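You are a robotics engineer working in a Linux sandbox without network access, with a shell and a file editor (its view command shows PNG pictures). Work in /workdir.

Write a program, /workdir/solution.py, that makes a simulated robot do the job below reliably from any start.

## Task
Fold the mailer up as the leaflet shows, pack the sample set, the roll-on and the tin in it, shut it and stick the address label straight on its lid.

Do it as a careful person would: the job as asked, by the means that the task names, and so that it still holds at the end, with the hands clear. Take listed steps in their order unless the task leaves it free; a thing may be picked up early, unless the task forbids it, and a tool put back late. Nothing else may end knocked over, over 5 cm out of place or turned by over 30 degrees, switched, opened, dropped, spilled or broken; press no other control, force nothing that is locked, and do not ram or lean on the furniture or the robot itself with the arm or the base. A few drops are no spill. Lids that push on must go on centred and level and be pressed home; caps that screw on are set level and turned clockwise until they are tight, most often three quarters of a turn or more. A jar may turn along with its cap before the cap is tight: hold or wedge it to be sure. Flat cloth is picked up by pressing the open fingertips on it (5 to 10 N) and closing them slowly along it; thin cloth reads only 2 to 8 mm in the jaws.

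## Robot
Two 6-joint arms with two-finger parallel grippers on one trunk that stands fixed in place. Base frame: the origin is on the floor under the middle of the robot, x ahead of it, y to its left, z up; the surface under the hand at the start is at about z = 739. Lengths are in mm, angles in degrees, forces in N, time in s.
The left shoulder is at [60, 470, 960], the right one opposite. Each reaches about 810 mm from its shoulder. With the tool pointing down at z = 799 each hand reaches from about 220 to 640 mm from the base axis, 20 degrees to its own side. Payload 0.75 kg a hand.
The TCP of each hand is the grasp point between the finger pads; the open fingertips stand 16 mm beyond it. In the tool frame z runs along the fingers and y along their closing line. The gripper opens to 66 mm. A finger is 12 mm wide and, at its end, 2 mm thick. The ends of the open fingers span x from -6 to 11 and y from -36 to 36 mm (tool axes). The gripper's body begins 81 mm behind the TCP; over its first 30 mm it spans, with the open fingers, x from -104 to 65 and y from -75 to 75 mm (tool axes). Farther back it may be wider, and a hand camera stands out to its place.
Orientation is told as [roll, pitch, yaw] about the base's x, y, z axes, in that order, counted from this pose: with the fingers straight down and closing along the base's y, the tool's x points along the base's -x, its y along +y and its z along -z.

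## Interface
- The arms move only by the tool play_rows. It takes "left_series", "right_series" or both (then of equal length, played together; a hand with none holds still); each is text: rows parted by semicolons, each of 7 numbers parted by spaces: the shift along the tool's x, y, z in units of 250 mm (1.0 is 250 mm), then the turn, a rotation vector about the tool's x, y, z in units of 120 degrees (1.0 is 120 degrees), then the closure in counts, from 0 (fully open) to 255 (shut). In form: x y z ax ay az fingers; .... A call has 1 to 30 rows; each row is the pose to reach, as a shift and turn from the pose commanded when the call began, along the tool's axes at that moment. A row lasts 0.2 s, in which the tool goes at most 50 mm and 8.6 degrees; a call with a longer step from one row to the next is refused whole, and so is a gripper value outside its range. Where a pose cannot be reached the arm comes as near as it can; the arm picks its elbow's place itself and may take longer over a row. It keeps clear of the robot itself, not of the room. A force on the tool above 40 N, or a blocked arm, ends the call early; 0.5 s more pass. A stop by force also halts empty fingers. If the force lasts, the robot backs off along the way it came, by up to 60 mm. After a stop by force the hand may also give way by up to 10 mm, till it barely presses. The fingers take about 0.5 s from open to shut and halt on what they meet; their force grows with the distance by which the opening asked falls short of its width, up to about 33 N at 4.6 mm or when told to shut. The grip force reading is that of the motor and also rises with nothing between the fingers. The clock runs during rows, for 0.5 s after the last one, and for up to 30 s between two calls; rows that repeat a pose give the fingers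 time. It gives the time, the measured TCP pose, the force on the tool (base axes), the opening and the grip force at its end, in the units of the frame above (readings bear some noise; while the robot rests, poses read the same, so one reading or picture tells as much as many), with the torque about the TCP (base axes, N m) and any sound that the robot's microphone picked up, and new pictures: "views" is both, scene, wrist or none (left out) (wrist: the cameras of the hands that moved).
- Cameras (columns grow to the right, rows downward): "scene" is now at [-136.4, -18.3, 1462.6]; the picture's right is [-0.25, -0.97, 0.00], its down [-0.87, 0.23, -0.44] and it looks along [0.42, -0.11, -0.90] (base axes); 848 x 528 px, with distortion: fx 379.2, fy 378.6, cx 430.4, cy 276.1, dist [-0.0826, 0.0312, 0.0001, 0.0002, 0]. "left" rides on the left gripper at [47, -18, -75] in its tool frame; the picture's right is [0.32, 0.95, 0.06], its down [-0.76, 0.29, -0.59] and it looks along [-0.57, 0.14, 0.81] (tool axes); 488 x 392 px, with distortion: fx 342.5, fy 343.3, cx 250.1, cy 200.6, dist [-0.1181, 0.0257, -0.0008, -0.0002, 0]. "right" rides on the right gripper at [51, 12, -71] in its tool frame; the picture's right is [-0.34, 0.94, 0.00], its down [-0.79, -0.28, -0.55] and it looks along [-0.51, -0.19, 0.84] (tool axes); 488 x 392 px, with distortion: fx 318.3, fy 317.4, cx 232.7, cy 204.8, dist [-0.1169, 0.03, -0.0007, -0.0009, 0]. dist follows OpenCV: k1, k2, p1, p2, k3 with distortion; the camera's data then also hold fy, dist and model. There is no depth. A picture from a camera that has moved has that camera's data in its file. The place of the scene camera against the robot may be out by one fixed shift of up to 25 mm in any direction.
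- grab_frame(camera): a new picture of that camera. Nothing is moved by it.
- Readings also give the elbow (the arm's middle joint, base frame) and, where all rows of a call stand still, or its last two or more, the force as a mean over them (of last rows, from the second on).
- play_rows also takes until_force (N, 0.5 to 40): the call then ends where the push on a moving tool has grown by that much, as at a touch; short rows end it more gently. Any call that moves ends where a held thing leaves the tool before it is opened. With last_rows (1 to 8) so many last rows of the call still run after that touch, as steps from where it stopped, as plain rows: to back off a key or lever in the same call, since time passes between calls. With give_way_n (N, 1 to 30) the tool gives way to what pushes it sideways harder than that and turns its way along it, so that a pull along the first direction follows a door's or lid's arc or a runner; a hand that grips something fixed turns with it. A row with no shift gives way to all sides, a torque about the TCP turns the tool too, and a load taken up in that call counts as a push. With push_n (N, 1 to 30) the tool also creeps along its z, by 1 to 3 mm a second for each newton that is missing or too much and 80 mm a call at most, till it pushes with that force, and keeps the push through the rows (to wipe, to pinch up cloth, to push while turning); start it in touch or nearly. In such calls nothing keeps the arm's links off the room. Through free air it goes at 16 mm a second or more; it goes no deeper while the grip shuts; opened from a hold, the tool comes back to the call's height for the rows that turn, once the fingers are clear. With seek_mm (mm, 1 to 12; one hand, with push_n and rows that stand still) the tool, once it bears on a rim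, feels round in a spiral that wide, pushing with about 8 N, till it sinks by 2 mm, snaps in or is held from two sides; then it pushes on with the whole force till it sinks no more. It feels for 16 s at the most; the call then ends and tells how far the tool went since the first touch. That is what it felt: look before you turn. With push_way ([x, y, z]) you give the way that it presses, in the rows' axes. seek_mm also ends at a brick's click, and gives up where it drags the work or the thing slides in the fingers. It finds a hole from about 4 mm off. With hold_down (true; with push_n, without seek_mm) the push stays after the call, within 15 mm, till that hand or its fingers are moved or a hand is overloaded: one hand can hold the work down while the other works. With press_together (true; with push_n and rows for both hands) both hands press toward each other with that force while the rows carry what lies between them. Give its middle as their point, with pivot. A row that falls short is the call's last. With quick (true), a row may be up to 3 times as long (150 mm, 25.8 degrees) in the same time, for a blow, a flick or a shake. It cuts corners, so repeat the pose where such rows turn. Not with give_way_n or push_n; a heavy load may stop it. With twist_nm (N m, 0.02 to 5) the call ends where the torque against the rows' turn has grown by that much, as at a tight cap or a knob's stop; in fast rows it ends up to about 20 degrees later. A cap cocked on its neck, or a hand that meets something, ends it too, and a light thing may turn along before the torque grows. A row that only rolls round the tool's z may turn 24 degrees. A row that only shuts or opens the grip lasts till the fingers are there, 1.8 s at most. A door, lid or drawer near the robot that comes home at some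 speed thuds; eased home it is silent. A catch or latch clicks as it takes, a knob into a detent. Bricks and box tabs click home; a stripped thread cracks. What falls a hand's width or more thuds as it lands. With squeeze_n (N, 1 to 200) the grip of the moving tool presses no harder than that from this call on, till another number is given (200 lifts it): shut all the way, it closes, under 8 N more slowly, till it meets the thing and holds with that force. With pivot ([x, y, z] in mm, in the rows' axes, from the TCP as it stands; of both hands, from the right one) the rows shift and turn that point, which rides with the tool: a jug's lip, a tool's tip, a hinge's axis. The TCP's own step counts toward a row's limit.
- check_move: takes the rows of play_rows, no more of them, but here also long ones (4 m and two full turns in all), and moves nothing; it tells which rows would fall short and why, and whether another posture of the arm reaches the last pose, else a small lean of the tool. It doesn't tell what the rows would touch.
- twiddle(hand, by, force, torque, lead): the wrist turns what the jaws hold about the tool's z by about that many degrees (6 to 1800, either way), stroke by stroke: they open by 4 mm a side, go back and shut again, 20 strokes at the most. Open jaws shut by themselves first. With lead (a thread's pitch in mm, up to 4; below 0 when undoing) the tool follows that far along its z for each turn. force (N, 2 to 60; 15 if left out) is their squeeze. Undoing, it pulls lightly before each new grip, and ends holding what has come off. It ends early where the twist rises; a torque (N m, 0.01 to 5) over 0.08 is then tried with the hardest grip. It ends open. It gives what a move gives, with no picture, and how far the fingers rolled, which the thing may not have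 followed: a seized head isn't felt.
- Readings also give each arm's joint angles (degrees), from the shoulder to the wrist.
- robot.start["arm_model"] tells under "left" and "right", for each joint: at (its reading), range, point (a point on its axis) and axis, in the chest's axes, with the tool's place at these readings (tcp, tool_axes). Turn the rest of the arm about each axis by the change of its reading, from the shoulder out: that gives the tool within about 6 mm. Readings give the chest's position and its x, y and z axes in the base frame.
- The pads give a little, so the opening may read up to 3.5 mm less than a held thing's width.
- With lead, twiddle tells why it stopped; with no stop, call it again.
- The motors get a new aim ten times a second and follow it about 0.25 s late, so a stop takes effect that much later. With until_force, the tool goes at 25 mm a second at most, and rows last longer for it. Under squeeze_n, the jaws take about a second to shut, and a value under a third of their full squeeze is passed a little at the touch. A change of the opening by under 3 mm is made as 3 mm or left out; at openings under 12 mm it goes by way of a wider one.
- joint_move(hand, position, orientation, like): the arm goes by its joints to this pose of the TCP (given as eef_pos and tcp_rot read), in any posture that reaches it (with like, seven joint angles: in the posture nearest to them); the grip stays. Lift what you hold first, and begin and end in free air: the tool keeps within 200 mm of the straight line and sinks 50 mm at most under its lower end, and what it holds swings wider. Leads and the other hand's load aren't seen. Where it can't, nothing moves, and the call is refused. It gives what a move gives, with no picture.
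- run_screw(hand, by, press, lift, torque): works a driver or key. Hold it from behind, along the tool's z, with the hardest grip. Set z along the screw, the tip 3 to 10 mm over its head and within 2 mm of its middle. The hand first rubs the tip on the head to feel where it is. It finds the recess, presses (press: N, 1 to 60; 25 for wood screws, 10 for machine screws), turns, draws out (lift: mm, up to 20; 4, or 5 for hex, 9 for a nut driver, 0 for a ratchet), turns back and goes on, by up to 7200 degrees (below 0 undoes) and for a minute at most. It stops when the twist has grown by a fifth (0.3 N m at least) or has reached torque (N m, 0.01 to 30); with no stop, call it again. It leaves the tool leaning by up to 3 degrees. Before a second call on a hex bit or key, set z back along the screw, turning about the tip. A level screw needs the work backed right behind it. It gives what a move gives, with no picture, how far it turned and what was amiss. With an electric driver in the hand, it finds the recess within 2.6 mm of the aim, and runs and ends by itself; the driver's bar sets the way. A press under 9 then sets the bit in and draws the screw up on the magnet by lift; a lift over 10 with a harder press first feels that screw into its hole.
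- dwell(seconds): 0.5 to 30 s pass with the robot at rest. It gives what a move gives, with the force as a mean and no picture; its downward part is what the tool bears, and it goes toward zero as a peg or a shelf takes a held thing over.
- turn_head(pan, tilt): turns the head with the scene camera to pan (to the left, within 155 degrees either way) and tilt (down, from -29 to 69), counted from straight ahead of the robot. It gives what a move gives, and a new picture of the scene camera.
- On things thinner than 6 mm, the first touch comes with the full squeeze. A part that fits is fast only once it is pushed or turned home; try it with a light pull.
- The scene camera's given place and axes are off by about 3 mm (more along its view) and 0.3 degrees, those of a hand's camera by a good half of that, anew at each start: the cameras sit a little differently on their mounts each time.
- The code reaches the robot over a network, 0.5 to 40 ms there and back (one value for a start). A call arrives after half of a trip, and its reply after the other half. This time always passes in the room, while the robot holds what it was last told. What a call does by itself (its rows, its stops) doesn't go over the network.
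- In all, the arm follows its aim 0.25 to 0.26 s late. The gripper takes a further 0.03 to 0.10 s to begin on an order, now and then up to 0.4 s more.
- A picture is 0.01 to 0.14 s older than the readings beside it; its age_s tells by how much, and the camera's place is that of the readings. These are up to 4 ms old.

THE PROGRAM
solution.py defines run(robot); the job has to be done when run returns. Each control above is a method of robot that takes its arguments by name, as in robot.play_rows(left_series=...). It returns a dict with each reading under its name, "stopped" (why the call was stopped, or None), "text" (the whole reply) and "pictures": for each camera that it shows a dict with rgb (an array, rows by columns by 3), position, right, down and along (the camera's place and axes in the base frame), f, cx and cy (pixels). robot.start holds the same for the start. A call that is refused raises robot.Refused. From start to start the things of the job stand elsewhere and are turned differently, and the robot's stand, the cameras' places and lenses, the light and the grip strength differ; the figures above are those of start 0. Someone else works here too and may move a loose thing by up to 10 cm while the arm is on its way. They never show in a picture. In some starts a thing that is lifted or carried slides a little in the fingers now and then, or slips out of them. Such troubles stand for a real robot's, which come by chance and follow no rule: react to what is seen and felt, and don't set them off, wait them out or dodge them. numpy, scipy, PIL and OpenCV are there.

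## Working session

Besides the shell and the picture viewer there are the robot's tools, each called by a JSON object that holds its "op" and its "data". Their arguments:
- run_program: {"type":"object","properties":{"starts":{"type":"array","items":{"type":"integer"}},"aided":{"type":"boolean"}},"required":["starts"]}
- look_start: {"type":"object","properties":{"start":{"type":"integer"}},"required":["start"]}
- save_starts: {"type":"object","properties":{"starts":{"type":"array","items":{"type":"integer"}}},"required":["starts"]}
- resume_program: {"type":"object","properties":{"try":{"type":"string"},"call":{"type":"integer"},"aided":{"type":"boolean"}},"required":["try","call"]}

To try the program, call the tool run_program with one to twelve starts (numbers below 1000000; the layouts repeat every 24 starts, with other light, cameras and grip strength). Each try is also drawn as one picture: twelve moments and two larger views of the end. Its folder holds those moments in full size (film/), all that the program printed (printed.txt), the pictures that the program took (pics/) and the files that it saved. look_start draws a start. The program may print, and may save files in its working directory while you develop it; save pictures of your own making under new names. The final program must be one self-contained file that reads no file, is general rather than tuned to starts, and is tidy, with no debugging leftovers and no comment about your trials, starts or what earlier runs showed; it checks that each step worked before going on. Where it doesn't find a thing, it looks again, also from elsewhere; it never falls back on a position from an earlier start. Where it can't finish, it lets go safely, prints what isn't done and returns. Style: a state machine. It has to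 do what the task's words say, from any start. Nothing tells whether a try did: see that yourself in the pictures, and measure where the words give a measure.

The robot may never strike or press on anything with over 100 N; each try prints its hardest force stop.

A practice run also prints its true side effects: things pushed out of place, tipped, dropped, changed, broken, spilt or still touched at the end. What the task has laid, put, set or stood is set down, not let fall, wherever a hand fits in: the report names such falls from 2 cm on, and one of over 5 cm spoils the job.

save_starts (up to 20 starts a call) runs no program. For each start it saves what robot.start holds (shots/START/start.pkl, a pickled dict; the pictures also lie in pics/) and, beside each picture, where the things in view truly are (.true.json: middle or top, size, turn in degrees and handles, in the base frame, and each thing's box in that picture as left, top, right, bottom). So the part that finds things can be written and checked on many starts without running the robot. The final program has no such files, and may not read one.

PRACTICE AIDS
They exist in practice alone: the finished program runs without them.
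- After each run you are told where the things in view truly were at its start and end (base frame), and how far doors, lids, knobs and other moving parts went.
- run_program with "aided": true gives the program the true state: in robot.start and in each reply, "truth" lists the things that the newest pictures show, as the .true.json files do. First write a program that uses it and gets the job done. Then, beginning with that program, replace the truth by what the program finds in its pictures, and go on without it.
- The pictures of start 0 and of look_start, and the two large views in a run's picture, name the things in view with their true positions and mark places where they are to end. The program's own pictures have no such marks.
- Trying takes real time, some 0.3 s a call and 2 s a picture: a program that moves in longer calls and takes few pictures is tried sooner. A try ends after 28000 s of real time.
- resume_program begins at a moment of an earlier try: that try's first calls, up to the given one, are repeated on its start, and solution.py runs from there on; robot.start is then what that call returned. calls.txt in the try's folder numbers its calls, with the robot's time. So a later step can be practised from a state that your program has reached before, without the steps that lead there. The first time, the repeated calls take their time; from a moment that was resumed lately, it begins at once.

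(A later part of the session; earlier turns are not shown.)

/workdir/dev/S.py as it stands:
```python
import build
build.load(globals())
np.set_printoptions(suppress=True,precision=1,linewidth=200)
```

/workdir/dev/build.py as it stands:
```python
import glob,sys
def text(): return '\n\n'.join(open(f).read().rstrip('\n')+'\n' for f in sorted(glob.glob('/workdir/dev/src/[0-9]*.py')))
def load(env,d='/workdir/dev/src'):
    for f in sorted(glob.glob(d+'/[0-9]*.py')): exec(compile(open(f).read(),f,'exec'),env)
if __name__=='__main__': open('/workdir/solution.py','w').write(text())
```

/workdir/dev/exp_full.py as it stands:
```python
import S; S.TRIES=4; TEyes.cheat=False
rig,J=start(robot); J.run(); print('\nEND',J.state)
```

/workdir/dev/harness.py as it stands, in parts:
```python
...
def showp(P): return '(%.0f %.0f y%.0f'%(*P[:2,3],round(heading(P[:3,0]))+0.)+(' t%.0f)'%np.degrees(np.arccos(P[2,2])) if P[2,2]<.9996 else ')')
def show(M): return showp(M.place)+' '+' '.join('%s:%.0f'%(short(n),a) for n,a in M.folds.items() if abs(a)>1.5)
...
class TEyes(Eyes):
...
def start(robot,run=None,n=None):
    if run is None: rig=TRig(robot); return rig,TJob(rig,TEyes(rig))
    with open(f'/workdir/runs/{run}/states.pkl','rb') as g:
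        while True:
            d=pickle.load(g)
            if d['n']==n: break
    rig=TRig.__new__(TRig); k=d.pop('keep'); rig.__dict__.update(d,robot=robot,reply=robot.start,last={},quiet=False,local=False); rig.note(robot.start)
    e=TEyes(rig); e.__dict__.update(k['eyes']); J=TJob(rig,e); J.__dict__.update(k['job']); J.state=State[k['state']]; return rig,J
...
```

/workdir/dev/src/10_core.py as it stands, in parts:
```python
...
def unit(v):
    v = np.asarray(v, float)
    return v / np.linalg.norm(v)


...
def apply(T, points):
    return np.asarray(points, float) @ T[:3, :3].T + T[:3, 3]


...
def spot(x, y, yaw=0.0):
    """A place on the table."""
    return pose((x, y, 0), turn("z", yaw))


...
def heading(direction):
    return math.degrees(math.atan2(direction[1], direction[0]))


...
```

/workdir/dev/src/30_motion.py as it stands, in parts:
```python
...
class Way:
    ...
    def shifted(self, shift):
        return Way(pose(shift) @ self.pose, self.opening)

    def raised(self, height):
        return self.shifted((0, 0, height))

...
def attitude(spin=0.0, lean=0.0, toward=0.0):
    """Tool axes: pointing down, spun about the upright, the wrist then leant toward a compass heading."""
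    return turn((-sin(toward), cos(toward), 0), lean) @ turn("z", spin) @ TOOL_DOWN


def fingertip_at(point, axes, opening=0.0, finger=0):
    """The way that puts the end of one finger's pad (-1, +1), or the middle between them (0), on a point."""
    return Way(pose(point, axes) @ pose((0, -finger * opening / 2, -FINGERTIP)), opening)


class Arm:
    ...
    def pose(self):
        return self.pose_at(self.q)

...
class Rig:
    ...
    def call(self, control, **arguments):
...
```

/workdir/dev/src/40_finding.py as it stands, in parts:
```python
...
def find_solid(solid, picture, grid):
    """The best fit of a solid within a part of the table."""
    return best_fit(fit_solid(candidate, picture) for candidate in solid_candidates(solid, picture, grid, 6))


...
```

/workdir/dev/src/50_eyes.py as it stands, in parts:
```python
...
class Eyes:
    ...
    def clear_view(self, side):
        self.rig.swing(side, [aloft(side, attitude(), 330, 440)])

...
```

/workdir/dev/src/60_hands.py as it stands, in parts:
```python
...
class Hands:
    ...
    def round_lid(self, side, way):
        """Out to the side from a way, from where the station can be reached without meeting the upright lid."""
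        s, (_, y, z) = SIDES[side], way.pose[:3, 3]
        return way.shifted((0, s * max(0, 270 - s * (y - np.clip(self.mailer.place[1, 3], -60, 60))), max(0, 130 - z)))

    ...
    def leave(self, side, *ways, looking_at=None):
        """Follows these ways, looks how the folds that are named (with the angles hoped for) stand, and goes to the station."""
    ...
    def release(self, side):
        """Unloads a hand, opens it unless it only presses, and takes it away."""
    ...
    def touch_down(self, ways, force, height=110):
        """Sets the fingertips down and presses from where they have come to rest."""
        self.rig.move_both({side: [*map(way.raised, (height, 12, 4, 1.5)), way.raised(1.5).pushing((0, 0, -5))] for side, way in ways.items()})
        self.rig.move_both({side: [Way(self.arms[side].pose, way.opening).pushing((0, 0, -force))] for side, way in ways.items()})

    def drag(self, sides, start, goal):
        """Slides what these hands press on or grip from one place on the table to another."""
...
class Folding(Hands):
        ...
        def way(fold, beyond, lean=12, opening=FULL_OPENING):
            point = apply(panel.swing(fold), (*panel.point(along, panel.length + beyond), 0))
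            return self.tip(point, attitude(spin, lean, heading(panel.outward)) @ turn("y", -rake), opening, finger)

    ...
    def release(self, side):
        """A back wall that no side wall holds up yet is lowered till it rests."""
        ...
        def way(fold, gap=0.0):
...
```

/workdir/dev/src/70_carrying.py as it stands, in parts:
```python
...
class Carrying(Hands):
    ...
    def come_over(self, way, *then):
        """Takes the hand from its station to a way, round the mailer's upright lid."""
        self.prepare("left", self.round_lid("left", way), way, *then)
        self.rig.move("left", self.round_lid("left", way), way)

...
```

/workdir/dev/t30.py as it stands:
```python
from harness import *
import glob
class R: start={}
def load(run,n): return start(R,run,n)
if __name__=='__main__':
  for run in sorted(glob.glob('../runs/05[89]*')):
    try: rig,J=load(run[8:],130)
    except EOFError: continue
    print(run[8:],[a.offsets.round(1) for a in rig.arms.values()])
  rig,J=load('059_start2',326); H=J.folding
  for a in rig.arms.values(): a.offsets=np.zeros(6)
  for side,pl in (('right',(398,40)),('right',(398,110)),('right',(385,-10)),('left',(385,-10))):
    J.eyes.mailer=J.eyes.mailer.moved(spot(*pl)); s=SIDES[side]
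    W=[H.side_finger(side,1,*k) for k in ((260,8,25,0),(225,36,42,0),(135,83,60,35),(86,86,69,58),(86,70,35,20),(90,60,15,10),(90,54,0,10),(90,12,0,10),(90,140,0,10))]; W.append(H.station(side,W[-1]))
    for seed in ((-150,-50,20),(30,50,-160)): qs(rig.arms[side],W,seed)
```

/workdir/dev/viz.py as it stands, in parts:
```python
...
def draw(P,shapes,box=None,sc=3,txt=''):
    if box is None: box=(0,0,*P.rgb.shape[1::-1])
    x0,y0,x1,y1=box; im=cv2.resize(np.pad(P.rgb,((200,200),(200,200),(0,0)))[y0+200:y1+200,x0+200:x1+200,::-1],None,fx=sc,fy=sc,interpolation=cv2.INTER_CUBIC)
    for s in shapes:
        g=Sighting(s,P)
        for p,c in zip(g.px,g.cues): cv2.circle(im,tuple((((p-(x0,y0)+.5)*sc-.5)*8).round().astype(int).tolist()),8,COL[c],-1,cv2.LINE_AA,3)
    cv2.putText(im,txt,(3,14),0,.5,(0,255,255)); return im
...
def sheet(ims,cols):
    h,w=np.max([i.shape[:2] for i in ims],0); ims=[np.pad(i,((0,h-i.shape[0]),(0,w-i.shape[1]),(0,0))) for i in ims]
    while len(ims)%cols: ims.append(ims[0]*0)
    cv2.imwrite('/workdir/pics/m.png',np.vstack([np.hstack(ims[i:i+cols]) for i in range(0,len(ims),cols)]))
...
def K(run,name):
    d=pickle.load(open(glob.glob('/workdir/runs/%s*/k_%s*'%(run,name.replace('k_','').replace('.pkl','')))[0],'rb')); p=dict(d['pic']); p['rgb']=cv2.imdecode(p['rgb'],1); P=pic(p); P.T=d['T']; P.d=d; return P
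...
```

```bash
cd /workdir/dev; ./show 073_start19 486 549 170; ls ../runs/073_start19/k_{49,50,51,52}*; ./show 073_start74 77 135 230
```

```text
  486 805s look_inside:250  [L lag 2,-1,1 F 3,-5,-1 o66]
## 486 805s PACK 
# 487 put_in_place:198 (381 -19 y1) lwt:94 liw:85 rwt:93 riw:86 ERR 0,-1,0 lwt-8 liw+9 rwt-7 riw+8
# 488_scene sample set 
  489 814s come_over:116  q 17,-11,137,-110,-36,-129
  490 818s come_over:117  [L lag -3,-5,0 F -8,5,1 o0]
  491 820s touch_down:131  [L lag -1,2,-2 F 6,-3,7 o0]
  492 820s touch_down:132  [L lag 0,0,0 F 5,-3,8 o0]
  493 824s drag:140  [L lag -5,5,-10 F 5,-2,-5 o0]
  494 826s draw_nearer:165  [L lag 0,1,2 F 5,-1,-4 o0]
  495 828s draw_nearer:165  [L lag 3,2,1 F 5,-1,-1 o0]
  496 832s come_over:116  q 20,10,102,30,86,52
  497 834s come_over:117  [L lag -2,-2,-1 F -13,5,1 o66]
# 499_left sample set 
  500 837s look_closely:124  [L lag 1,2,1 F 11,-3,-2 o66]
  501 839s look_closely:124  [L lag 0,-2,1 F 5,-2,0 o66]
  503 841s pictures:108  q 6,-13,121,1,74,2
  507 846s pictures:108  q 30,9,96,1,78,-154
  511 849s pictures:108  q 42,11,92,1,79,-172
  515 855s pictures:108  q 41,6,100,1,77,36
# seek sample set (363 25 y0) ERR -248,-36,-45PACK: the sample set does not lie where it was
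#! recover
  519 858s release:112  [L lag 0,0,0 F -3,2,0 o66]
  520 859s release:115  [L lag 0,1,1 F 5,-4,1 o66]
  521 860s release:115  [L lag -1,0,-1 F 0,-1,2 o66]
## 521 860s PACK 
# 522 put_in_place:198 (381 -19 y1) lwt:94 liw:85 rwt:93 riw:86 ERR 0,-1,0 lwt-8 liw+9 rwt-7 riw+8
# 523_scene sample set (363 25 y0) ERR -248,-36,-45
## 523 860s CLEAR_WALLS 
  524 864s hold_down:121  q 12,-7,126,-142,-62,83
  525 866s hold_down:121  [R lag 2,0,1 F -4,-4,-1 o31]
# 528 hold_down:121 (381 -19 y1) lwt:94 rwt:93 riw:86 ERR 0,-1,0 lwt-8 rwt-7 riw+8
  529 870s touch_down:131  [R lag -1,-2,-2 F -1,-1,10 o31]
  530 870s touch_down:132  [R lag 0,0,0 F 2,1,21 o31]
  531 873s draw_inward:262  q 40,-4,115,-9,59,-138
  532 875s draw_inward:263  [L lag -1,-1,0 F -4,5,0 o0]
  533 878s touch_down:131  [L lag -2,1,-1 F 0,3,8 o0]
  534 879s touch_down:132  [L lag 0,0,0 F 5,-6,6 o0]
  535 880s drag:140 tin(394,32,12 y12 t0) [L lag 1,1,0 F -6,6,9 o0]
  536 883s draw_inward:267  [L lag 2,0,0 F 4,-5,-2 o0]
  537 884s draw_inward:267  [L lag 0,1,1 F -1,-1,-4 o0]
  538 885s release:112 (382 -18 y0) roll(386,-78,10 y0 t0) tin(394,33,12 y12 t0) [R lag 1,2,3 F 2,0,-3 o31]
  539 887s release:115  [R lag 1,-1,0 F 5,1,-1 o31]
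  540 888s release:115  [R lag 1,-1,0 F 0,1,-3 o31]
  541 889s draw_inward:269  q 44,-6,120,-20,54,-128
  542 891s look_inside:248  [L lag -4,0,-1 F -4,8,-2 o66]
# 545 look_inside:249 (382 -18 y0) lwt:94 liw:85 rwt:93 ERR 0,-1,0 lwt-8 liw+9 rwt-7
# 547_left tin (394 32 y0) ERR 0,-1,0
# 547_left roll-on (386 -79 y0) ERR 0,-1,0
# 547_left sample set 
  548 895s look_inside:250  [L lag -4,-1,-1 F -3,5,-1 o66]
  549 897s look_inside:250  [L lag 0,-1,2 F 2,-4,1 o66]
## 549 897s CLEAR_WALLS 
## 549 897s FOLD_LID_FLAPS 
../runs/073_start19/k_499_left.pkl
../runs/073_start19/k_502_scene.pkl
../runs/073_start19/k_504_scene.pkl
../runs/073_start19/k_506_left.pkl
../runs/073_start19/k_508_scene.pkl
../runs/073_start19/k_510_left.pkl
../runs/073_start19/k_512_scene.pkl
../runs/073_start19/k_514_left.pkl
../runs/073_start19/k_516_scene.pkl
../runs/073_start19/k_518_left.pkl
../runs/073_start19/k_522_scene.pkl
../runs/073_start19/k_523_scene.pkl
../runs/073_start19/k_527_right.pkl
../runs/073_start19/k_528_scene.pkl
  79 111s clear_view:39 (314 -145 y-15) samp(533,1,8 y-124 t0) roll(580,124,8 y-154 t0) tin(326,152,8 y53 t0) addr(486,-443,76 y-127 t0) q 8,-14,121,-3,72,9
# seek address label (486 -443 y-38) ERR 0,0,-1
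## 81 111s LAY_OUT 
# 82 lay_out:90 (314 -145 y-15)  ERR 0,0,0 
# 083_scene sample set (532 2 y56) ERR 0,0,0
# 083_scene roll-on (581 125 y26) ERR 1,0,0
# 083_scene tin (325 152 y0) ERR 0,0,0
  84 116s come_over:116  q 57,1,114,-38,59,-91
  85 118s come_over:117  [L lag -2,-2,0 F -7,7,1 o66]
# 087_left roll-on (580 124 y26) ERR 1,0,0
  88 121s pick_up:180 roll(529,151,8 y-155 t0) [L lag 1,4,0 F -10,7,1 o46]
  89 122s pick_up:181 roll(493,171,8 y-156 t0) [L lag 3,3,1 F -8,8,2 o46]
  90 123s pick_up:183  [L lag 2,0,0 F -5,6,1 o21]
  91 124s pick_up:184 LAY_OUT: the roll-on is not between the fingers
#! recover
  92 126s release:112  [L lag 1,-2,-1 F -8,7,3 o16]
  93 128s release:115  [L lag 3,1,2 F 9,-6,-1 o16]
  94 130s release:115  [L lag 0,0,2 F 4,-4,0 o16]
  95 131s release:112  [R lag 0,0,1 F 0,0,-3 o66]
  96 132s release:115  [R lag 0,0,1 F 0,1,-3 o66]
  97 133s release:115  [R lag 0,2,1 F -2,-1,-2 o66]
## 97 133s LAY_OUT 
# 98 lay_out:90 (314 -145 y-15)  ERR 0,0,0 
# 099_scene sample set (532 1 y56) ERR 0,0,0
# 099_scene roll-on 
# 099_scene tin (325 152 y0) ERR -1,-1,0
  100 138s come_over:116  q 33,14,92,16,86,51
  101 140s come_over:117  [L lag -3,-2,0 F -10,6,0 o66]
# 103_left roll-on (493 171 y24) ERR 1,0,0
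  104 142s pick_up:180  [L lag -1,-1,2 F 8,-5,-3 o46]
  105 143s pick_up:181  [L lag -2,1,-3 F -3,2,2 o46]
  106 144s pick_up:183 roll(493,172,8 y-156 t0) [L lag -3,0,-3 F -4,2,3 o30]
  107 146s pick_up:184 
  108 147s carry:194 roll(496,172,42 y-156 t1) [L lag 0,-1,1 F 0,0,-4 o30]
  109 148s carry:194 roll(473,176,42 y-156 t1) [L lag 0,-2,1 F 8,-5,-3 o30]
  110 149s carry:194 roll(472,179,42 y-123 t1) [L lag 0,-1,1 F 7,-5,-3 o30]
  111 151s carry:194 roll(471,180,42 y-90 t1) [L lag 1,0,0 F 8,-4,-4 o30]
  112 152s carry:194 roll(526,189,40 y-90 t1) [L lag 0,2,-1 F -8,4,1 o30]
  113 153s carry:194 roll(528,187,20 y-90 t1) [L lag 2,1,0 F -1,1,1 o30]
  114 154s carry:194 roll(526,188,10 y-90 t1) [L lag 1,2,-1 F -3,3,3 o30]
  115 155s carry:204 roll(527,188,8 y-90 t0) [L lag 0,1,-1 F -1,-1,1 o36]
  116 157s park:215  [L lag 2,2,3 F 8,-4,-2 o66]
# 118_left roll-on (527 188 y90) ERR 0,0,0
  119 159s park:217  [L lag 0,1,2 F 8,-4,0 o66]
  120 161s park:217  [L lag -1,1,1 F 4,-2,0 o66]
## 120 161s LAY_OUT 
# 121 lay_out:90 (314 -145 y-15)  ERR 0,0,0 
# 122_scene sample set (532 2 y56) ERR 0,0,0
# 122_scene roll-on (528 188 y91) ERR 1,0,1
# 122_scene tin (325 152 y0) ERR -1,-1,0
  123 170s come_over:116  q 39,-12,135,15,14,-21
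  124 174s come_over:117  [L lag -3,-3,1 F -5,6,0 o0]
  125 176s touch_down:131 samp(534,1,8 y-124 t0) [L lag -1,-3,3 F 6,-6,8 o0]
  126 177s touch_down:132  [L lag 0,0,0 F 6,-4,6 o0]
#! left drag:140 room j4 -1 jump 79
  127 180s drag:140 samp(473,58,8 y-122 t0) [L lag -4,1,0 F 6,-5,2 o0]
#! left draw_nearer:165 room j2 27 jump 83
  128 182s draw_nearer:165  {'left hand out of reach, approached as far as the arm can': "row 4 (row 4: the arm can't take that pose from this posture; short by 8.0 mm and 0.0 degrees)"} [L lag 0,0,0 F 5,-5,-4 o0]LAY_OUT: the move
#! recover
  129 183s release:112  [L lag 0,0,0 F 4,-3,-3 o16]
#! left release:115 room j2 37 jump 44
  130 185s release:115  [L lag 0,4,5 F 4,-4,-1 o16]
  131 186s release:115  [L lag -2,4,4 F 6,-2,-1 o16]
## 131 186s LAY_OUT 
# 132 lay_out:90 (314 -145 y-15)  ERR 0,0,0 
# 133_scene sample set (472 59 y57) ERR 0,1,-1
# 133_scene roll-on (528 188 y90) ERR 1,0,0
# 133_scene tin (325 152 y0) ERR 0,0,0
  134 189s come_over:116  q 26,9,103,30,75,70
  135 192s come_over:117  [L lag -3,-2,0 F -9,8,0 o66]
```

```bash
cd /workdir/dev; ./show 073_start12 715 760 170; grep -a -c . ../runs/073_start12/out.txt; grep -a 'seek address' ../runs/073_start12/out.txt; cat viz.py | head -40
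```

```text
  715 1106s release:112 lid:64 llw:100 [L lag 1,-1,3 F 0,0,-3 o30]
  716 1108s release:115 (378 -21 y-1) fw:89 bw:91 roll(378,-17,12 y-1 t0) [L lag 0,0,0 F 4,-3,-2 o30]
  717 1109s release:115  [L lag 0,0,0 F -1,-1,-4 o30]
  718 1111s press_lid:493 (376 -22 y-1) lid:91 tf:88 samp(377,-71,12 y-1 t0) roll(376,-18,12 y-1 t0) tin(379,33,12 y-160 t0) [R lag 1,-1,-1 F 3,2,7 o66]
  719 1119s press_lid:494 
  720 1121s press_lid:496 (374 -24 y-2) samp(375,-73,12 y-1 t0) roll(374,-20,12 y-1 t0) tin(377,32,12 y-160 t0) [R lag -2,2,3 F 0,0,-2 o66]
# 723 press_lid:496 (374 -24 y-2) lid:91 tf:88 lwt:94 rwt:93 riw:86 ERR 0,1,1 lwt-8 rwt-7 riw+8
  724 1126s press_lid:496 llw:93 [R lag 2,0,4 F 2,0,-2 o66]
## 724 1126s PEEL_LABEL 
  725 1129s clear_view:39  q 5,-14,122,5,71,3
# seek address label (356 -455 y3) ERR 1,0,0
  727 1133s pinch:319  q 34,-13,124,-8,50,127
  728 1135s pinch:320  [R lag -1,1,1 F 3,2,0 o66]
# 730_right address label (355 -455 y3) ERR -1,0,0
  731 1137s pinch:325  [R lag -2,1,-1 F -3,0,2 o50]
  732 1141s pinch:327 addr(361,-455,90 y-87 t10) [R lag 0,-2,-1 F 4,0,0 o0]
  733 1144s peel:333 addr(319,-458,136 y-87 t72) [R lag 1,-2,2 F 1,-1,-3 o0]
## 733 1144s STICK_LABEL 
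  734 1145s stick:339  q 23,-4,119,-151,-60,90
  735 1147s stick:340  [L lag -2,1,-1 F -5,6,-1 o0]
# 738 stick:341 (374 -24 y-2) lwt:94 liw:86 rwt:93 riw:86 ERR 0,1,1 lwt-8 liw+8 rwt-7 riw+8
   REFUSED stick:343 joint_move was refused: it found no way there; nothing moved
  739 1150s stick:343 addr(384,-338,178 y-76 t51) q 17,-23,148,31,11,71
   REFUSED stick:343 joint_move was refused: it found no way there; nothing movedSTICK_LABEL: joint_move was refused: it found no way there; nothing moved
#! recover
  740 1151s release:112 addr(384,-339,178 y-76 t51) [L lag 0,1,-1 F -3,4,0 o16]
  741 1154s release:115 addr(384,-338,178 y-76 t51) [L lag 2,2,1 F 5,-2,0 o16]
  742 1154s release:115 addr(384,-339,178 y-76 t51) [L lag 1,2,1 F 4,-2,1 o16]
## 742 1154s STICK_LABEL 
  743 1155s stick:339  q 23,-4,118,-151,-61,91
  744 1157s stick:340  [L lag -1,0,-1 F -5,6,-1 o0]
# 747 stick:341 (374 -24 y-2) lwt:94 liw:86 rwt:93 riw:86 ERR 0,1,1 lwt-8 liw+8 rwt-7 riw+8
   REFUSED stick:343 joint_move was refused: it found no way there; nothing moved
  748 1160s stick:343 addr(406,-293,210 y-73 t40) q 28,-21,148,51,-7,59
  749 1161s stick:343 addr(409,-283,224 y-82 t34) q 43,-17,148,77,-31,44
  750 1162s stick:343 addr(384,-305,208 y-91 t35) q 55,-14,148,96,-50,33
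  751 1165s stick:344 addr(373,-43,110 y-91 t37) [R lag -2,-3,-3 F 0,-3,2 o0]
  754 1169s stick:351 addr(377,-42,78 y-92 t2) [R lag 0,-2,-3 F -1,-5,4 o0]
  755 1171s dab:379  [L lag -1,-1,6 F -2,4,12 o0]
  756 1172s stick:353 addr(376,-42,76 y-92 t2) [R lag -1,-1,-1 F 1,1,-4 o14]
  757 1174s stick:355 addr(376,-42,74 y-92 t2) [R lag 0,-1,0 F 1,6,-4 o14]
  758 1175s stick:356  [R lag -1,-1,0 F 1,0,-3 o14]
  759 1177s stick:356  [R lag 1,1,-1 F 1,4,-1 o14]
  760 1178s stick:357  [L lag -1,-2,5 F -2,2,-4 o0]
## 760 1178s SMOOTH_LABEL 
639
# seek address label (356 -455 y4) ERR 1,0,1
# seek address label (356 -455 y4) ERR 1,0,1
# seek address label (356 -455 y4) ERR 1,0,1
# seek address label (356 -455 y3) ERR 1,0,0
from S import *
import pickle,json,glob
COL={1:(0,255,0),2:(0,255,255),3:(255,128,0),4:(255,0,255),5:(0,0,255),6:(0,0,255),7:(0,255,255),8:(0,255,0),9:(0,255,0)}
def pic(d):
    P=Picture(d); P.rgb=np.array(d['rgb']); return P
def draw(P,shapes,box=None,sc=3,txt=''):
    if box is None: box=(0,0,*P.rgb.shape[1::-1])
    x0,y0,x1,y1=box; im=cv2.resize(np.pad(P.rgb,((200,200),(200,200),(0,0)))[y0+200:y1+200,x0+200:x1+200,::-1],None,fx=sc,fy=sc,interpolation=cv2.INTER_CUBIC)
    for s in shapes:
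        g=Sighting(s,P)
        for p,c in zip(g.px,g.cues): cv2.circle(im,tuple((((p-(x0,y0)+.5)*sc-.5)*8).round().astype(int).tolist()),8,COL[c],-1,cv2.LINE_AA,3)
    cv2.putText(im,txt,(3,14),0,.5,(0,255,255)); return im
def around(P,pt,w,h):
    c=P.project(np.array(pt,float)).round().astype(int); return (c[0]-w//2,c[1]-h//2,c[0]+w//2,c[1]+h//2)
def sheet(ims,cols):
    h,w=np.max([i.shape[:2] for i in ims],0); ims=[np.pad(i,((0,h-i.shape[0]),(0,w-i.shape[1]),(0,0))) for i in ims]
    while len(ims)%cols: ims.append(ims[0]*0)
    cv2.imwrite('/workdir/pics/m.png',np.vstack([np.hstack(ims[i:i+cols]) for i in range(0,len(ims),cols)]))
def true_mailer(truth,tz):
    m=truth['mailer']; return Mailer(spot(*m['centre'][:2],m['yaw']+90)).folded({n[7:]:t['now'] for n,t in truth.items() if 'now' in t and n[7:] in PANELS})
def kload(run,n,cam='scene'):
    d=pickle.load(open(glob.glob('/workdir/runs/%03d_*/k_%03d_%s.pkl'%(run,n,cam))[0],'rb')); return pic(d['pic']),d
def shot(k):
    st=pickle.load(open(f'/workdir/shots/{k}/start.pkl','rb')); tr={t['name']:t for t in json.load(open(f'/workdir/shots/{k}/pics/000_scene.true.json'))['things']}
    return st,tr,tr['mailer']['centre'][2]-1.5
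SHOTS=list(range(36))
def K(run,name):
    d=pickle.load(open(glob.glob('/workdir/runs/%s*/k_%s*'%(run,name.replace('k_','').replace('.pkl','')))[0],'rb')); p=dict(d['pic']); p['rgb']=cv2.imdecode(p['rgb'],1); P=pic(p); P.T=d['T']; P.d=d; return P
def observations(run):
    out=[]
    with open(glob.glob('/workdir/runs/%s*/obs.pkl'%run)[0],'rb') as g:
        while True:
            try: out.append(dict(pickle.load(g),run=run))
            except EOFError: return out
def OB(run,n):
    o=next(o for o in observations(run) if o['n']==n); return load_obs(o)
def load_obs(o):
    prior=Mailer(*o['prior']); T=Mailer(*o['true']); T=Mailer(spot(*T.place[:2,3],heading(T.place[:3,0])),{n:T.folds[n] if n in o['fresh'] else prior.folds[n] for n in PANELS})
    return [K(o['run'],i) for i in o['ids']],prior,T,o
def view(P,M,txt='',w=400):
```

```bash
cd /workdir/dev; grep -a -h REFUSED ../runs/06[1-6]_start*/out.txt ../runs/07*_start*/out.txt | cut -c1-110 | sort | uniq -c | sort -rn | head; cat > t53.py <<'E'
from t30 import *
import viz
for run,n in (('073_start19',492),('073_start74',126)):
    rig,J=load(run,n); a=rig.arms['left']; R=a.aim.pose[:3,:3]; z=R[:,2]
    print(run,'lean %.0f toward %.0f'%(np.degrees(np.arccos(-z[2])),heading(-z)),'y axis',R[:,1].round(2),'tip',apply(a.pose,(0,0,16)).round(),showp(J.eyes.goods['sample set'].place),J.eyes.goods['sample set'].height, show(J.eyes.mailer))
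    rig,J=load(run,n+1); print(apply(rig.arms['left'].pose,(0,0,16)).round())
ims=[]
for n in ('499_left','502_scene','506_left','510_left','514_left','518_left'):
    P=viz.K('073_start19',n); f=find_solid(GOODS['sample set'],P,GOODS_AREA); print(n,showp(f.shape.place),round(f.support,2))
    im=viz.draw(P,[f.shape],None if 'left' in n else (180,0,668,392),1,n); ims.append(im)
viz.sheet(ims,3)
E
python3 t53.py; grep -a -B4 -h 'draw_nearer' ../runs/0[67]*_start*/out.txt | grep -a -E 'drag|come_over:11[0-9]  q' | cut -c1-120
```

```text
      2    REFUSED stick:343 joint_move was refused: it found no way there; nothing moved
      2    REFUSED raise_side:385 joint_move was refused: it found no way there; nothing moved
      2    REFUSED come_over:115 joint_move was refused: it found no way there; nothing moved
      1    REFUSED stick:343 joint_move was refused: it found no way there; nothing movedSTICK_LABEL: joint_move was r
      1    REFUSED raise_side:382 joint_move was refused: it found no way there; nothing moved
      1    REFUSED hold_front_wall:294 joint_move was refused: it found no way there; nothing moved
      1    REFUSED come_over:109 joint_move was refused: it found no way there; nothing moved
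073_start19 lean 50 toward 113 y axis [-0.9 -0.1 -0.3] tip [618.  57.  17.] (611 61 y45) 15.872681393571085 (382 -20 y1) fw:89 bw:89 low:89 lwt:86 liw:94 lfe:90 lbe:90 row:90 rwt:86 riw:94 rfe:90 rbe:90
[509. 139.   7.]
073_start74 lean 45 toward 135 y axis [0.7 0.7 0. ] tip [538.  -7.  23.] (532 2 y56) 15.891708704608382 (314 -144 y-15) 
[477.  50.  22.]
499_left (589 99 y29) 0.28
502_scene (364 25 y0) 0.53
506_left (519 251 y47) 0.28
510_left (353 -49 y82) 0.32
514_left (328 -1 y89) 0.4
518_left (469 86 y68) 0.28
  110 164s drag:126 samp(473,59,8 y-124 t0) [L lag -3,1,0 F 4,-5,2 o0]
  454 753s drag:127 roll(522,278,8 y-30 t0) [L lag -3,1,0 F 7,-3,2 o0]
  106 156s drag:127 samp(474,59,8 y-123 t0) [L lag -2,2,0 F 6,-5,2 o0]
  482 818s drag:127 samp(528,141,8 y55 t0) [L lag -2,2,0 F 5,-4,0 o0]
  450 744s drag:127 roll(523,276,8 y-30 t0) [L lag -2,0,0 F 7,-3,2 o0]
  476 812s drag:127  [L lag -2,1,0 F 6,-4,2 o0]
  588 956s drag:127  [L lag 1,1,0 F -8,3,8 o0]
#! left drag:127 room j2 15 jump 51
  107 159s drag:127 samp(474,59,8 y-124 t0) [L lag -3,2,1 F 6,-5,1 o0]
  494 806s drag:127 roll(522,278,8 y-30 t0) [L lag -3,1,0 F 7,-3,2 o0]
  502 814s drag:127 samp(528,142,8 y55 t0) [L lag -2,2,0 F 6,-5,2 o0]
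  490 790s drag:140 roll(595,238,8 y-102 t0) [L lag -3,2,0 F 5,-2,2 o0]
  493 824s drag:140  [L lag -5,5,-10 F 5,-2,-5 o0]
#! left drag:140 room j4 -1 jump 79
  127 180s drag:140 samp(473,58,8 y-122 t0) [L lag -4,1,0 F 6,-5,2 o0]
```

View /workdir/pics/m.png

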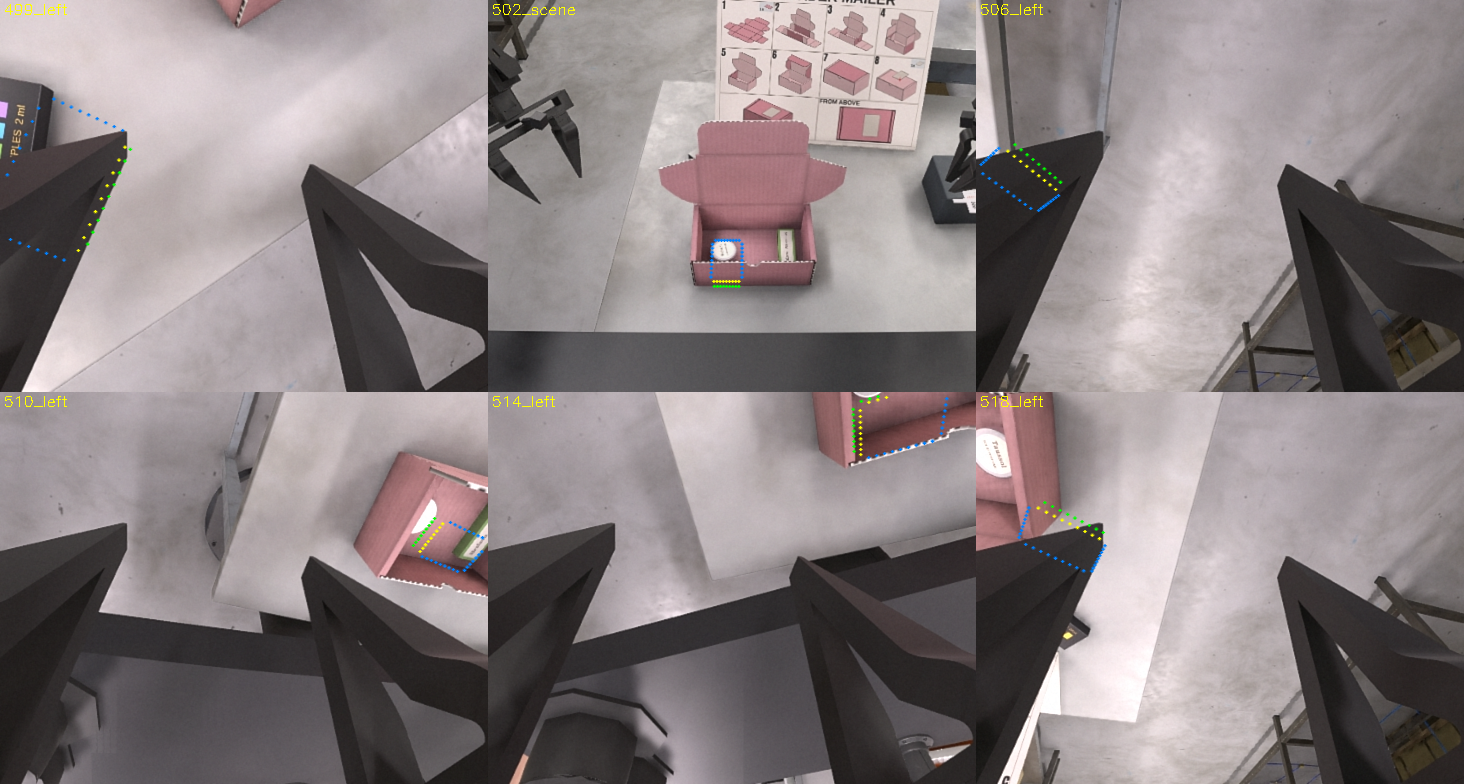

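```bash
cd /workdir/dev; sed -n 146,166p src/60_hands.py; cat > exp.py <<'E'
import S; S.TRIES=4; TEyes.cheat=False
rig,J=start(robot)
J.until='LAY_OUT'; J.run(); C=J.carrying; e=J.eyes; arm=rig.arms['left']; rig.quiet=True
name=min(e.goods,key=lambda n:np.linalg.norm(e.goods[n].place[:2,3]-(470,200)))
home=e.goods[name].place[:3,3].copy()
def where():
    rig.call('grab_frame',camera='scene'); rig.call('grab_frame',camera='left'); t=rig.truth[name]; return spot(*apply(rig.W,t['centre'])[:2],t['yaw'])
P=where()
for lean,spin,op in [(l,s,0) for l in (30,50,62) for s in (0,-90,180)]+[(50,-23,0),(50,157,0),(50,135,0),(50,90,0),(15,0,0),(15,-90,0),(50,0,20)]:
    try:
        d=unit(home-P[:3,3]) if np.linalg.norm(home-P[:3,3])>15 else vec(-.5,.86,0)
        goal=pose(30*d)@P; way=fingertip_at(P[:3,3]+(0,0,18),attitude(95+spin,lean,95),op)
        C.come_over(way.raised(110),way,way.shifted(30*d)); C.touch_down({'left':way},6); z=apply(arm.pose,(0,0,16))[2]
        C.drag(['left'],P,goal); F=arm.force; C.leave('left',arm.aim.raised(5),arm.aim.raised(60),C.round_lid('left',arm.aim.raised(60))); e.clear_view('left')
        Q=where(); print('\nDRAG',name,lean,spin,op,'moved %.0f z %.0f F %s'%((Q-P)[:3,3]@d,z,iv(F)),end=''); P=Q
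    except Trouble as t: print('\nDRAG',name,lean,spin,op,str(t)[:60],end=''); C.release('left')
E
```

```text
    def slide_blank(self, goal):
        """Slides the blank over the table with a fingertip of each hand."""
        holds = {}
        for side, s in SIDES.items():
            on_wall, on_ear = apply(self.mailer.place, [(30, s * 150, CARD), (100, s * 125, CARD)])
            point = on_wall if on_wall[0] > 290 else on_ear
            holds[side] = fingertip_at(point, self.reaching(side, point, heading(self.mailer.place[:3, 0])))
            self.prepare(side, holds[side], holds[side].carried(goal @ inverse(self.mailer.place)))
        self.touch_down(holds, 6)
        self.drag(SIDES, self.mailer.place, goal)
        self.eyes.mailer = self.mailer.moved(goal)
        self.rig.move_both({side: [arm.aim.raised(5), arm.aim.raised(100), self.station(side, arm.aim)] for side, arm in self.arms.items()})
        self.eyes.observe()

    def slide_held(self, side, goal):
        """Slides the mailer with the hand that holds it."""
        self.drag([side], self.mailer.place, goal)
        self.bear_down(side)
        self.eyes.mailer = self.mailer.moved(goal)
        self.eyes.observe()
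```

{"op": "run_program", "data": {"starts": [15,17], "aided": true}}

```text
start 15: the program ran to its end; ended at 344 s after 251 calls; force stops 0; side effects: none; picture: runs/074_start15/film.png
truly, at the start (base frame, mm): mailer middle [322.0, -56.0, 737.0], turned -117.0 degrees; sample set middle [465.0, 225.0, 744.0], turned -149.0 degrees; mailer inside top [326.0, -58.0, 739.0], turned -117.0 degrees; roll-on middle [560.0, 79.0, 744.0], turned -27.0 degrees; tin middle [247.0, 152.0, 744.0], turned -179.0 degrees; address label middle [426.0, -448.0, 811.0], turned -66.0 degrees; mailer right back ear middle [349.0, -207.0, 737.0], turned to 0.0 degrees (shut 90.0, open 0.0); mailer right lid wing middle [437.0, -243.0, 737.0], turned to 0.0 degrees (shut 90.0, open 0.0); mailer left front ear middle [295.0, 94.0, 737.0], turned to -0.0 degrees (shut 90.0, open 0.0); mailer left wall top middle [402.0, 97.0, 737.0], turned to 0.0 degrees (shut 90.0, open 0.0); mailer left outer wall middle [384.0, 63.0, 737.0], turned to -0.0 degrees (shut 90.0, open 0.0); mailer left inner wall middle [419.0, 131.0, 737.0], turned to 0.0 degrees (shut 90.0, open 0.0); mailer right outer wall middle [261.0, -175.0, 737.0], turned to -0.0 degrees (shut 90.0, open 0.0); mailer back wall middle [406.0, -100.0, 737.0], turned to -0.0 degrees (shut 90.0, open 0.0); mailer lid middle [489.0, -142.0, 737.0], turned to -0.0 degrees (shut 90.0, open 0.0); mailer right wall top middle [243.0, -210.0, 737.0], turned to 0.0 degrees (shut 90.0, open 0.0)
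truly, at the end (base frame, mm): mailer middle [322.0, -56.0, 737.0], turned -117.0 degrees; sample set middle [463.0, 230.0, 744.0], turned -149.0 degrees; mailer inside top [326.0, -58.0, 739.0], turned -117.0 degrees; roll-on middle [560.0, 79.0, 744.0], turned -27.0 degrees; tin middle [247.0, 152.0, 744.0], turned -179.0 degrees; address label middle [426.0, -448.0, 811.0], turned -66.0 degrees; label feeder middle [466.0, -431.0, 773.0], turned -66.0 degrees; mailer right inner wall middle [225.0, -244.0, 737.0], turned to 0.0 degrees (shut 90.0, open 0.0); mailer right lid wing middle [437.0, -243.0, 737.0], turned to 0.0 degrees (shut 90.0, open 0.0); mailer right back ear middle [349.0, -207.0, 737.0], turned to 0.0 degrees (shut 90.0, open 0.0); mailer right wall top middle [243.0, -210.0, 737.0], turned to 0.0 degrees (shut 90.0, open 0.0); face cloth middle [405.0, -702.0, 762.0], its own corners [[374.0, -645.0, 741.0], [440.0, -739.0, 743.0], [476.0, -801.0, 741.0], [441.0, -654.0, 772.0]], 23% lying open; mailer right outer wall middle [261.0, -175.0, 737.0], turned to -0.0 degrees (shut 90.0, open 0.0); mailer left inner wall middle [419.0, 131.0, 737.0], turned to 0.0 degrees (shut 90.0, open 0.0); mailer lid middle [489.0, -142.0, 737.0], turned to -0.0 degrees (shut 90.0, open 0.0); mailer left front ear middle [295.0, 94.0, 737.0], turned to -0.0 degrees (shut 90.0, open 0.0)
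truly, parts that move: mailer right back ear turns from 90 (shut) to 0 (open) degrees: 0 at the start, 0 to 0 on the way, 0 at the end; mailer right lid wing turns from 90 (shut) to 0 (open) degrees: 0 at the start, 0 to 0 on the way, 0 at the end; mailer left front ear turns from 90 (shut) to 0 (open) degrees: -0 at the start, -0 to -0 on the way, -0 at the end; mailer left wall top turns from 90 (shut) to 0 (open) degrees: 0 at the start, 0 to 0 on the way, 0 at the end; mailer left outer wall turns from 90 (shut) to 0 (open) degrees: -0 at the start, -0 to -0 on the way, -0 at the end; mailer left inner wall turns from 90 (shut) to 0 (open) degrees: 0 at the start, 0 to 0 on the way, 0 at the end; mailer right outer wall turns from 90 (shut) to 0 (open) degrees: -0 at the start, -0 to -0 on the way, -0 at the end; mailer back wall turns from 90 (shut) to 0 (open) degrees: -0 at the start, -0 to -0 on the way, -0 at the end

start 17: the program ran to its end; ended at 343 s after 252 calls; force stops 0; side effects: none; picture: runs/074_start17/film.png
truly, at the start (base frame, mm): mailer middle [252.0, -78.0, 739.0], turned -86.0 degrees; sample set middle [627.0, 187.0, 745.0], turned -166.0 degrees; mailer inside top [256.0, -78.0, 740.0], turned -86.0 degrees; roll-on middle [432.0, 226.0, 746.0], turned -8.0 degrees; tin middle [294.0, 200.0, 745.0], turned 13.0 degrees; address label middle [459.0, -435.0, 813.0], turned -71.0 degrees; mailer back wall middle [346.0, -71.0, 739.0], turned to -0.0 degrees (shut 90.0, open 0.0); mailer right back ear middle [353.0, -193.0, 739.0], turned to 0.0 degrees (shut 90.0, open 0.0); mailer lid middle [439.0, -65.0, 739.0], turned to -0.0 degrees (shut 90.0, open 0.0); mailer right outer wall middle [261.0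, -212.0, 739.0], turned to -0.0 degrees (shut 90.0, open 0.0); mailer right lid wing middle [447.0, -178.0, 739.0], turned to 0.0 degrees (shut 90.0, open 0.0); mailer left wall top middle [239.0, 94.0, 739.0], turned to 0.0 degrees (shut 90.0, open 0.0); mailer left outer wall middle [242.0, 56.0, 739.0], turned to -0.0 degrees (shut 90.0, open 0.0); mailer right wall top middle [264.0, -251.0, 739.0], turned to 0.0 degrees (shut 90.0, open 0.0); mailer left inner wall middle [237.0, 132.0, 739.0], turned to 0.0 degrees (shut 90.0, open 0.0); mailer left back ear middle [336.0, 50.0, 739.0], turned to 0.0 degrees (shut 90.0, open 0.0)
truly, at the end (base frame, mm): mailer middle [252.0, -78.0, 739.0], turned -86.0 degrees; sample set middle [627.0, 187.0, 745.0], turned -166.0 degrees; mailer inside top [256.0, -78.0, 740.0], turned -86.0 degrees; roll-on middle [435.0, 220.0, 746.0], turned -4.0 degrees; tin middle [294.0, 200.0, 745.0], turned 13.0 degrees; address label middle [459.0, -435.0, 813.0], turned -71.0 degrees; label feeder middle [500.0, -420.0, 775.0], turned -71.0 degrees; mailer right inner wall middle [267.0, -289.0, 739.0], turned to 0.0 degrees (shut 90.0, open 0.0); mailer right wall top middle [264.0, -251.0, 739.0], turned to 0.0 degrees (shut 90.0, open 0.0); mailer right outer wall middle [261.0, -212.0, 739.0], turned to -0.0 degrees (shut 90.0, open 0.0); face cloth middle [297.0, -714.0, 763.0], its own corners [[275.0, -653.0, 742.0], [326.0, -756.0, 745.0], [353.0, -822.0, 742.0], [339.0, -672.0, 774.0]], 23% lying open; mailer right back ear middle [353.0, -193.0, 739.0], turned to 0.0 degrees (shut 90.0, open 0.0); mailer right lid wing middle [447.0, -178.0, 739.0], turned to 0.0 degrees (shut 90.0, open 0.0); mailer left inner wall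 middle [237.0, 132.0, 739.0], turned to 0.0 degrees (shut 90.0, open 0.0); mailer left wall top middle [239.0, 94.0, 739.0], turned to 0.0 degrees (shut 90.0, open 0.0); mailer back wall middle [346.0, -71.0, 739.0], turned to -0.0 degrees (shut 90.0, open 0.0)
truly, parts that move: mailer back wall turns from 90 (shut) to 0 (open) degrees: -0 at the start, -0 to -0 on the way, -0 at the end; mailer right back ear turns from 90 (shut) to 0 (open) degrees: 0 at the start, 0 to 0 on the way, 0 at the end; mailer lid turns from 90 (shut) to 0 (open) degrees: -0 at the start, -0 to -0 on the way, -0 at the end; mailer right outer wall turns from 90 (shut) to 0 (open) degrees: -0 at the start, -0 to -0 on the way, -0 at the end; mailer right lid wing turns from 90 (shut) to 0 (open) degrees: 0 at the start, 0 to 0 on the way, 0 at the end; mailer left wall top turns from 90 (shut) to 0 (open) degrees: 0 at the start, 0 to 0 on the way, 0 at the end; mailer left outer wall turns from 90 (shut) to 0 (open) degrees: -0 at the start, -0 to -0 on the way, -0 at the end; mailer right wall top turns from 90 (shut) to 0 (open) degrees: 0 at the start, 0 to 0 on the way, 0 at the end
```

```bash
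cd /workdir/dev; grep -a -h -E 'DRAG|STOPPED|Error' ../runs/074_start*/out.txt | cut -c1-120
```

```text
DRAG sample set 30 0 0 moved 30 z 17 F 5,-3,3
DRAG sample set 30 -90 0 moved 29 z 16 F -6,5,9
DRAG sample set 30 180 0 moved 29 z 21 F 4,-3,2
DRAG sample set 50 0 0 moved -1 z 18 F -4,1,5
DRAG sample set 50 -90 0 moved 30 z 16 F -7,3,10
DRAG sample set 50 180 0 moved 0 z 23 F 3,-1,-4
DRAG sample set 62 0 0 moved 0 z 18 F 2,-2,-2
DRAG sample set 62 -90 0 moved 30 z 17 F 5,-4,1
DRAG sample set 62 180 0 moved -1 z 24 F -5,2,8
DRAG sample set 50 -23 0 moved -1 z 18 F -4,2,6
DRAG sample set 50 157 0 moved -1 z 22 F -3,2,5
DRAG sample set 50 135 0 moved 3 z 21 F -2,1,7
DRAG sample set 50 90 0 moved 31 z 16 F -6,3,9
DRAG sample set 15 0 0 moved 33 z 16 F 4,-3,1
DRAG sample set 15 -90 0 moved 30 z 16 F -6,4,9
DRAG sample set 50 0 20 moved 0 z 18 F 3,0,-1
DRAG roll-on 30 0 0 moved 31 z 17 F 5,-3,0
DRAG roll-on 30 -90 0 moved 31 z 16 F -5,5,9
DRAG roll-on 30 180 0 moved 32 z 20 F 5,-2,2
DRAG roll-on 50 0 0 moved 4 z 18 F -5,2,7
DRAG roll-on 50 -90 0 moved 30 z 17 F -5,4,10
DRAG roll-on 50 180 0 moved 0 z 23 F 4,-1,-5
DRAG roll-on 62 0 0 moved 0 z 18 F 3,0,-4
DRAG roll-on 62 -90 0 moved 31 z 16 F 5,-2,2
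DRAG roll-on 62 180 0 moved -0 z 23 F -7,3,10
DRAG roll-on 50 -23 0 moved 4 z 18 F -5,3,8
DRAG roll-on 50 157 0 moved 1 z 22 F -5,2,7
DRAG roll-on 50 135 0 moved 4 z 21 F -5,4,8
DRAG roll-on 50 90 0 moved 30 z 16 F -5,3,9
DRAG roll-on 15 0 0 moved 32 z 17 F 5,-3,2
DRAG roll-on 15 -90 0 moved 31 z 16 F -6,5,9
DRAG roll-on 50 0 20 moved 0 z 18 F 4,-1,-4
```

```bash
cd /workdir/dev; cp exp.py exp_drag.py; cp exp_full.py exp.py; sed -n 1,75p src/15_pictures.py; grep -n -A14 'def first_hit' src/20_mailer.py; cat t36.py
```

```text
# ---------------------------------------------------------------- pictures

class Picture:
    """One camera picture with its lens, its place and the maps in which edges are looked for."""

    def __init__(self, data):
        self.K = np.array([[data["f"], 0, data["cx"]], [0, data.get("fy", data["f"]), data["cy"]], [0, 0, 1.0]])
        self.dist = np.array(data.get("dist", np.zeros(5)), float)
        axes = np.column_stack([data["right"], data["down"], data["along"]])
        self.T = pose(data["position"], Rotation.from_matrix(axes).as_matrix())
        red, green, blue = cv2.split(cv2.GaussianBlur(np.float32(data["rgb"]), (0, 0), 0.7) + 8)
        red, blue = (layer / np.median((layer / green)[np.abs(np.log(red / green)) < 0.18]) for layer in (red, blue))
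        level = cv2.GaussianBlur((red + green + blue) / 3, (0, 0), 3)
        self.light = (red + green + blue) / 3
        self.level = level + 10
        self.pink = red - green
        self.green = np.maximum(green - (red + blue) / 2, 0)
        self.pale = self.green + self.light / 2
        self.paper = cv2.morphologyEx(np.minimum.reduce([red, green, blue]), cv2.MORPH_CLOSE, np.ones((7, 7)))
        self.card = (self.pink > 0.13 * self.light) & (self.pink > 13)
        dim = (self.light < 0.52 * np.percentile(self.light, 80)) & ~self.card
        self.dark = cv2.morphologyEx(np.uint8(dim), cv2.MORPH_OPEN, np.ones((4, 4)))
        spread = cv2.morphologyEx(cv2.merge([red, green, blue]), cv2.MORPH_GRADIENT, np.ones((3, 3))).max(2)
        self.busy = spread > 0.14 * self.level
        self.blocked = cv2.dilate(self.dark, np.ones((5, 5)))

    @property
    def eye(self):
        return self.T[:3, 3]

    def project(self, points):
        p = apply(inverse(self.T), points)
        z = np.maximum(p[..., 2], 1.0)
        x, y = p[..., 0] / z, p[..., 1] / z
        k1, k2, p1, p2, _ = self.dist
        r2 = np.minimum(x * x + y * y, 3.0)
        g = 1 + k1 * r2 + k2 * r2 * r2
        xd = x * g + 2 * p1 * x * y + p2 * (r2 + 2 * x * x)
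        yd = y * g + p1 * (r2 + 2 * y * y) + 2 * p2 * x * y
        return np.stack([self.K[0, 0] * xd + self.K[0, 2], self.K[1, 1] * yd + self.K[1, 2]], -1)

    def rays(self, px):
        """The sight lines through these pixels, in the camera's axes."""
        return np.insert(cv2.undistortPoints(np.float64(px)[:, None], self.K, self.dist)[:, 0], 2, 1, 1)

    def holds(self, px, margin=1):
        h, w = self.light.shape
        return (px[..., 0] >= margin) & (px[..., 0] <= w - 1 - margin) & (px[..., 1] >= margin) & (px[..., 1] <= h - 1 - margin)

    def at(self, layer, px):
        return map_coordinates(layer, [px[..., 1], px[..., 0]], np.float32, order=1, mode="nearest")

    def response(self, cue, px, outward):
        """How well the picture shows an edge of this kind at these pixels; a clear one gives 1 or more."""
        def step(layer):
            return self.at(layer, px - outward) - self.at(layer, px + outward)

        def groove(layer):
            near_bank, near, far, far_bank = (self.at(layer, px + shift * outward) for shift in (-2.5, -0.4, 0.4, 2.5))
            return np.minimum(near_bank, far_bank) - (near + far) / 2

        measures = {
            Cue.CARD: lambda: step(self.pink) / 0.10,
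            Cue.CUT: lambda: groove(self.pink) / 0.06,
            Cue.SHADE: lambda: np.abs(step(self.light)) / 0.14,
            Cue.CREASE: lambda: groove(self.light) / 0.04,
            Cue.GREEN: lambda: step(self.green) / 0.10,
            Cue.PALE: lambda: step(self.pale) / 0.10,
            Cue.BRIGHT: lambda: step(self.light) / 0.14,
            Cue.PAPER: lambda: step(self.paper) / 0.14,
            Cue.DARK: lambda: -step(self.light) / 0.30,
        }
        return measures[cue]() / self.at(self.level, px) * self.holds(px, 3)


134:    def first_hit(self, eye, points):
135-        """How far beyond each point (mm) the sight line through it first meets card."""
136-        nearest = np.full(len(points), np.inf)
137-        for frame, panel in zip(self.frames, PANELS.values()):
138-            start, rays = apply(inverse(frame), eye), (points - eye) @ frame[:3, :3]
139-            share = (CARD / 2 - start[2]) / np.where(rays[:, 2] == 0, 1e-9, rays[:, 2])
140-            normals = (np.roll(panel.outline, -1, 0) - panel.outline)[:, ::-1] * (1, -1)
141-            inside = np.all((start + share[:, None] * rays)[:, :2] @ normals.T <= np.sum(panel.outline * normals, 1), 1)
142-            nearest = np.where(inside & (share > 0), np.minimum(nearest, share), nearest)
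143-        return (nearest - 1) * np.linalg.norm(points - eye, axis=1)
144-
145-    def seen_in(self, picture):
146-        """For each mark, the offset to the face of the card that is seen, and how its edge shows."""
147-        points, along, outward = self.edges()
148-        normals = self.frames[MARK_OWNERS, :3, 2]
# dry run with goods moved at random before packing
from t32b import *
import t32b,os
rng=np.random.default_rng(int(sys.argv[1]))
def mover(e):
    for i in range(300):
        n=rng.choice(list(e.goods)); g=e.goods[n]
        d,a=rng.uniform(40,100),rng.uniform(0,360); h=g.moved(spot(d*cos(a),d*sin(a))@g.place@spot(0,0,rng.uniform(-30,30))); c=h.corners()
        if h.place[0,3]>int(os.environ.get("XM",999)) or c[:,0].min()<int(os.environ.get("X",192)): continue
        room=room_around([e.mailer.corners()[0]]+[o.corners() for k,o in e.goods.items() if k!=n])
        if room[TABLE.cover([c])>0].min(initial=99)>4 and apply(inverse(e.table_edge),c)[:,1].max()<0 and apply(inverse(e.leaflet),c)[:,1].max()<-15: break
    else: e.rig.J.log.append('MOVED none'); raise Trouble('-')
    e.goods[n]=h; e.rig.J.log.append('MOVED %s%s'%(n[0],showp(h.place)))
V=t32b.V=False
import io,contextlib
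for k in range(12):
    b=io.StringIO(); t=time.time()
    with contextlib.redirect_stdout(b): dry(k,vec(-1,0,0,2,2,0),mover)
    s=b.getvalue(); print(k,'%.0fs'%(time.time()-t),re.sub(r' \S+=\d+','',s[s.index('MOVED'):]).strip(),*re.findall(r'\S+=[01]\b',s),flush=True)
```

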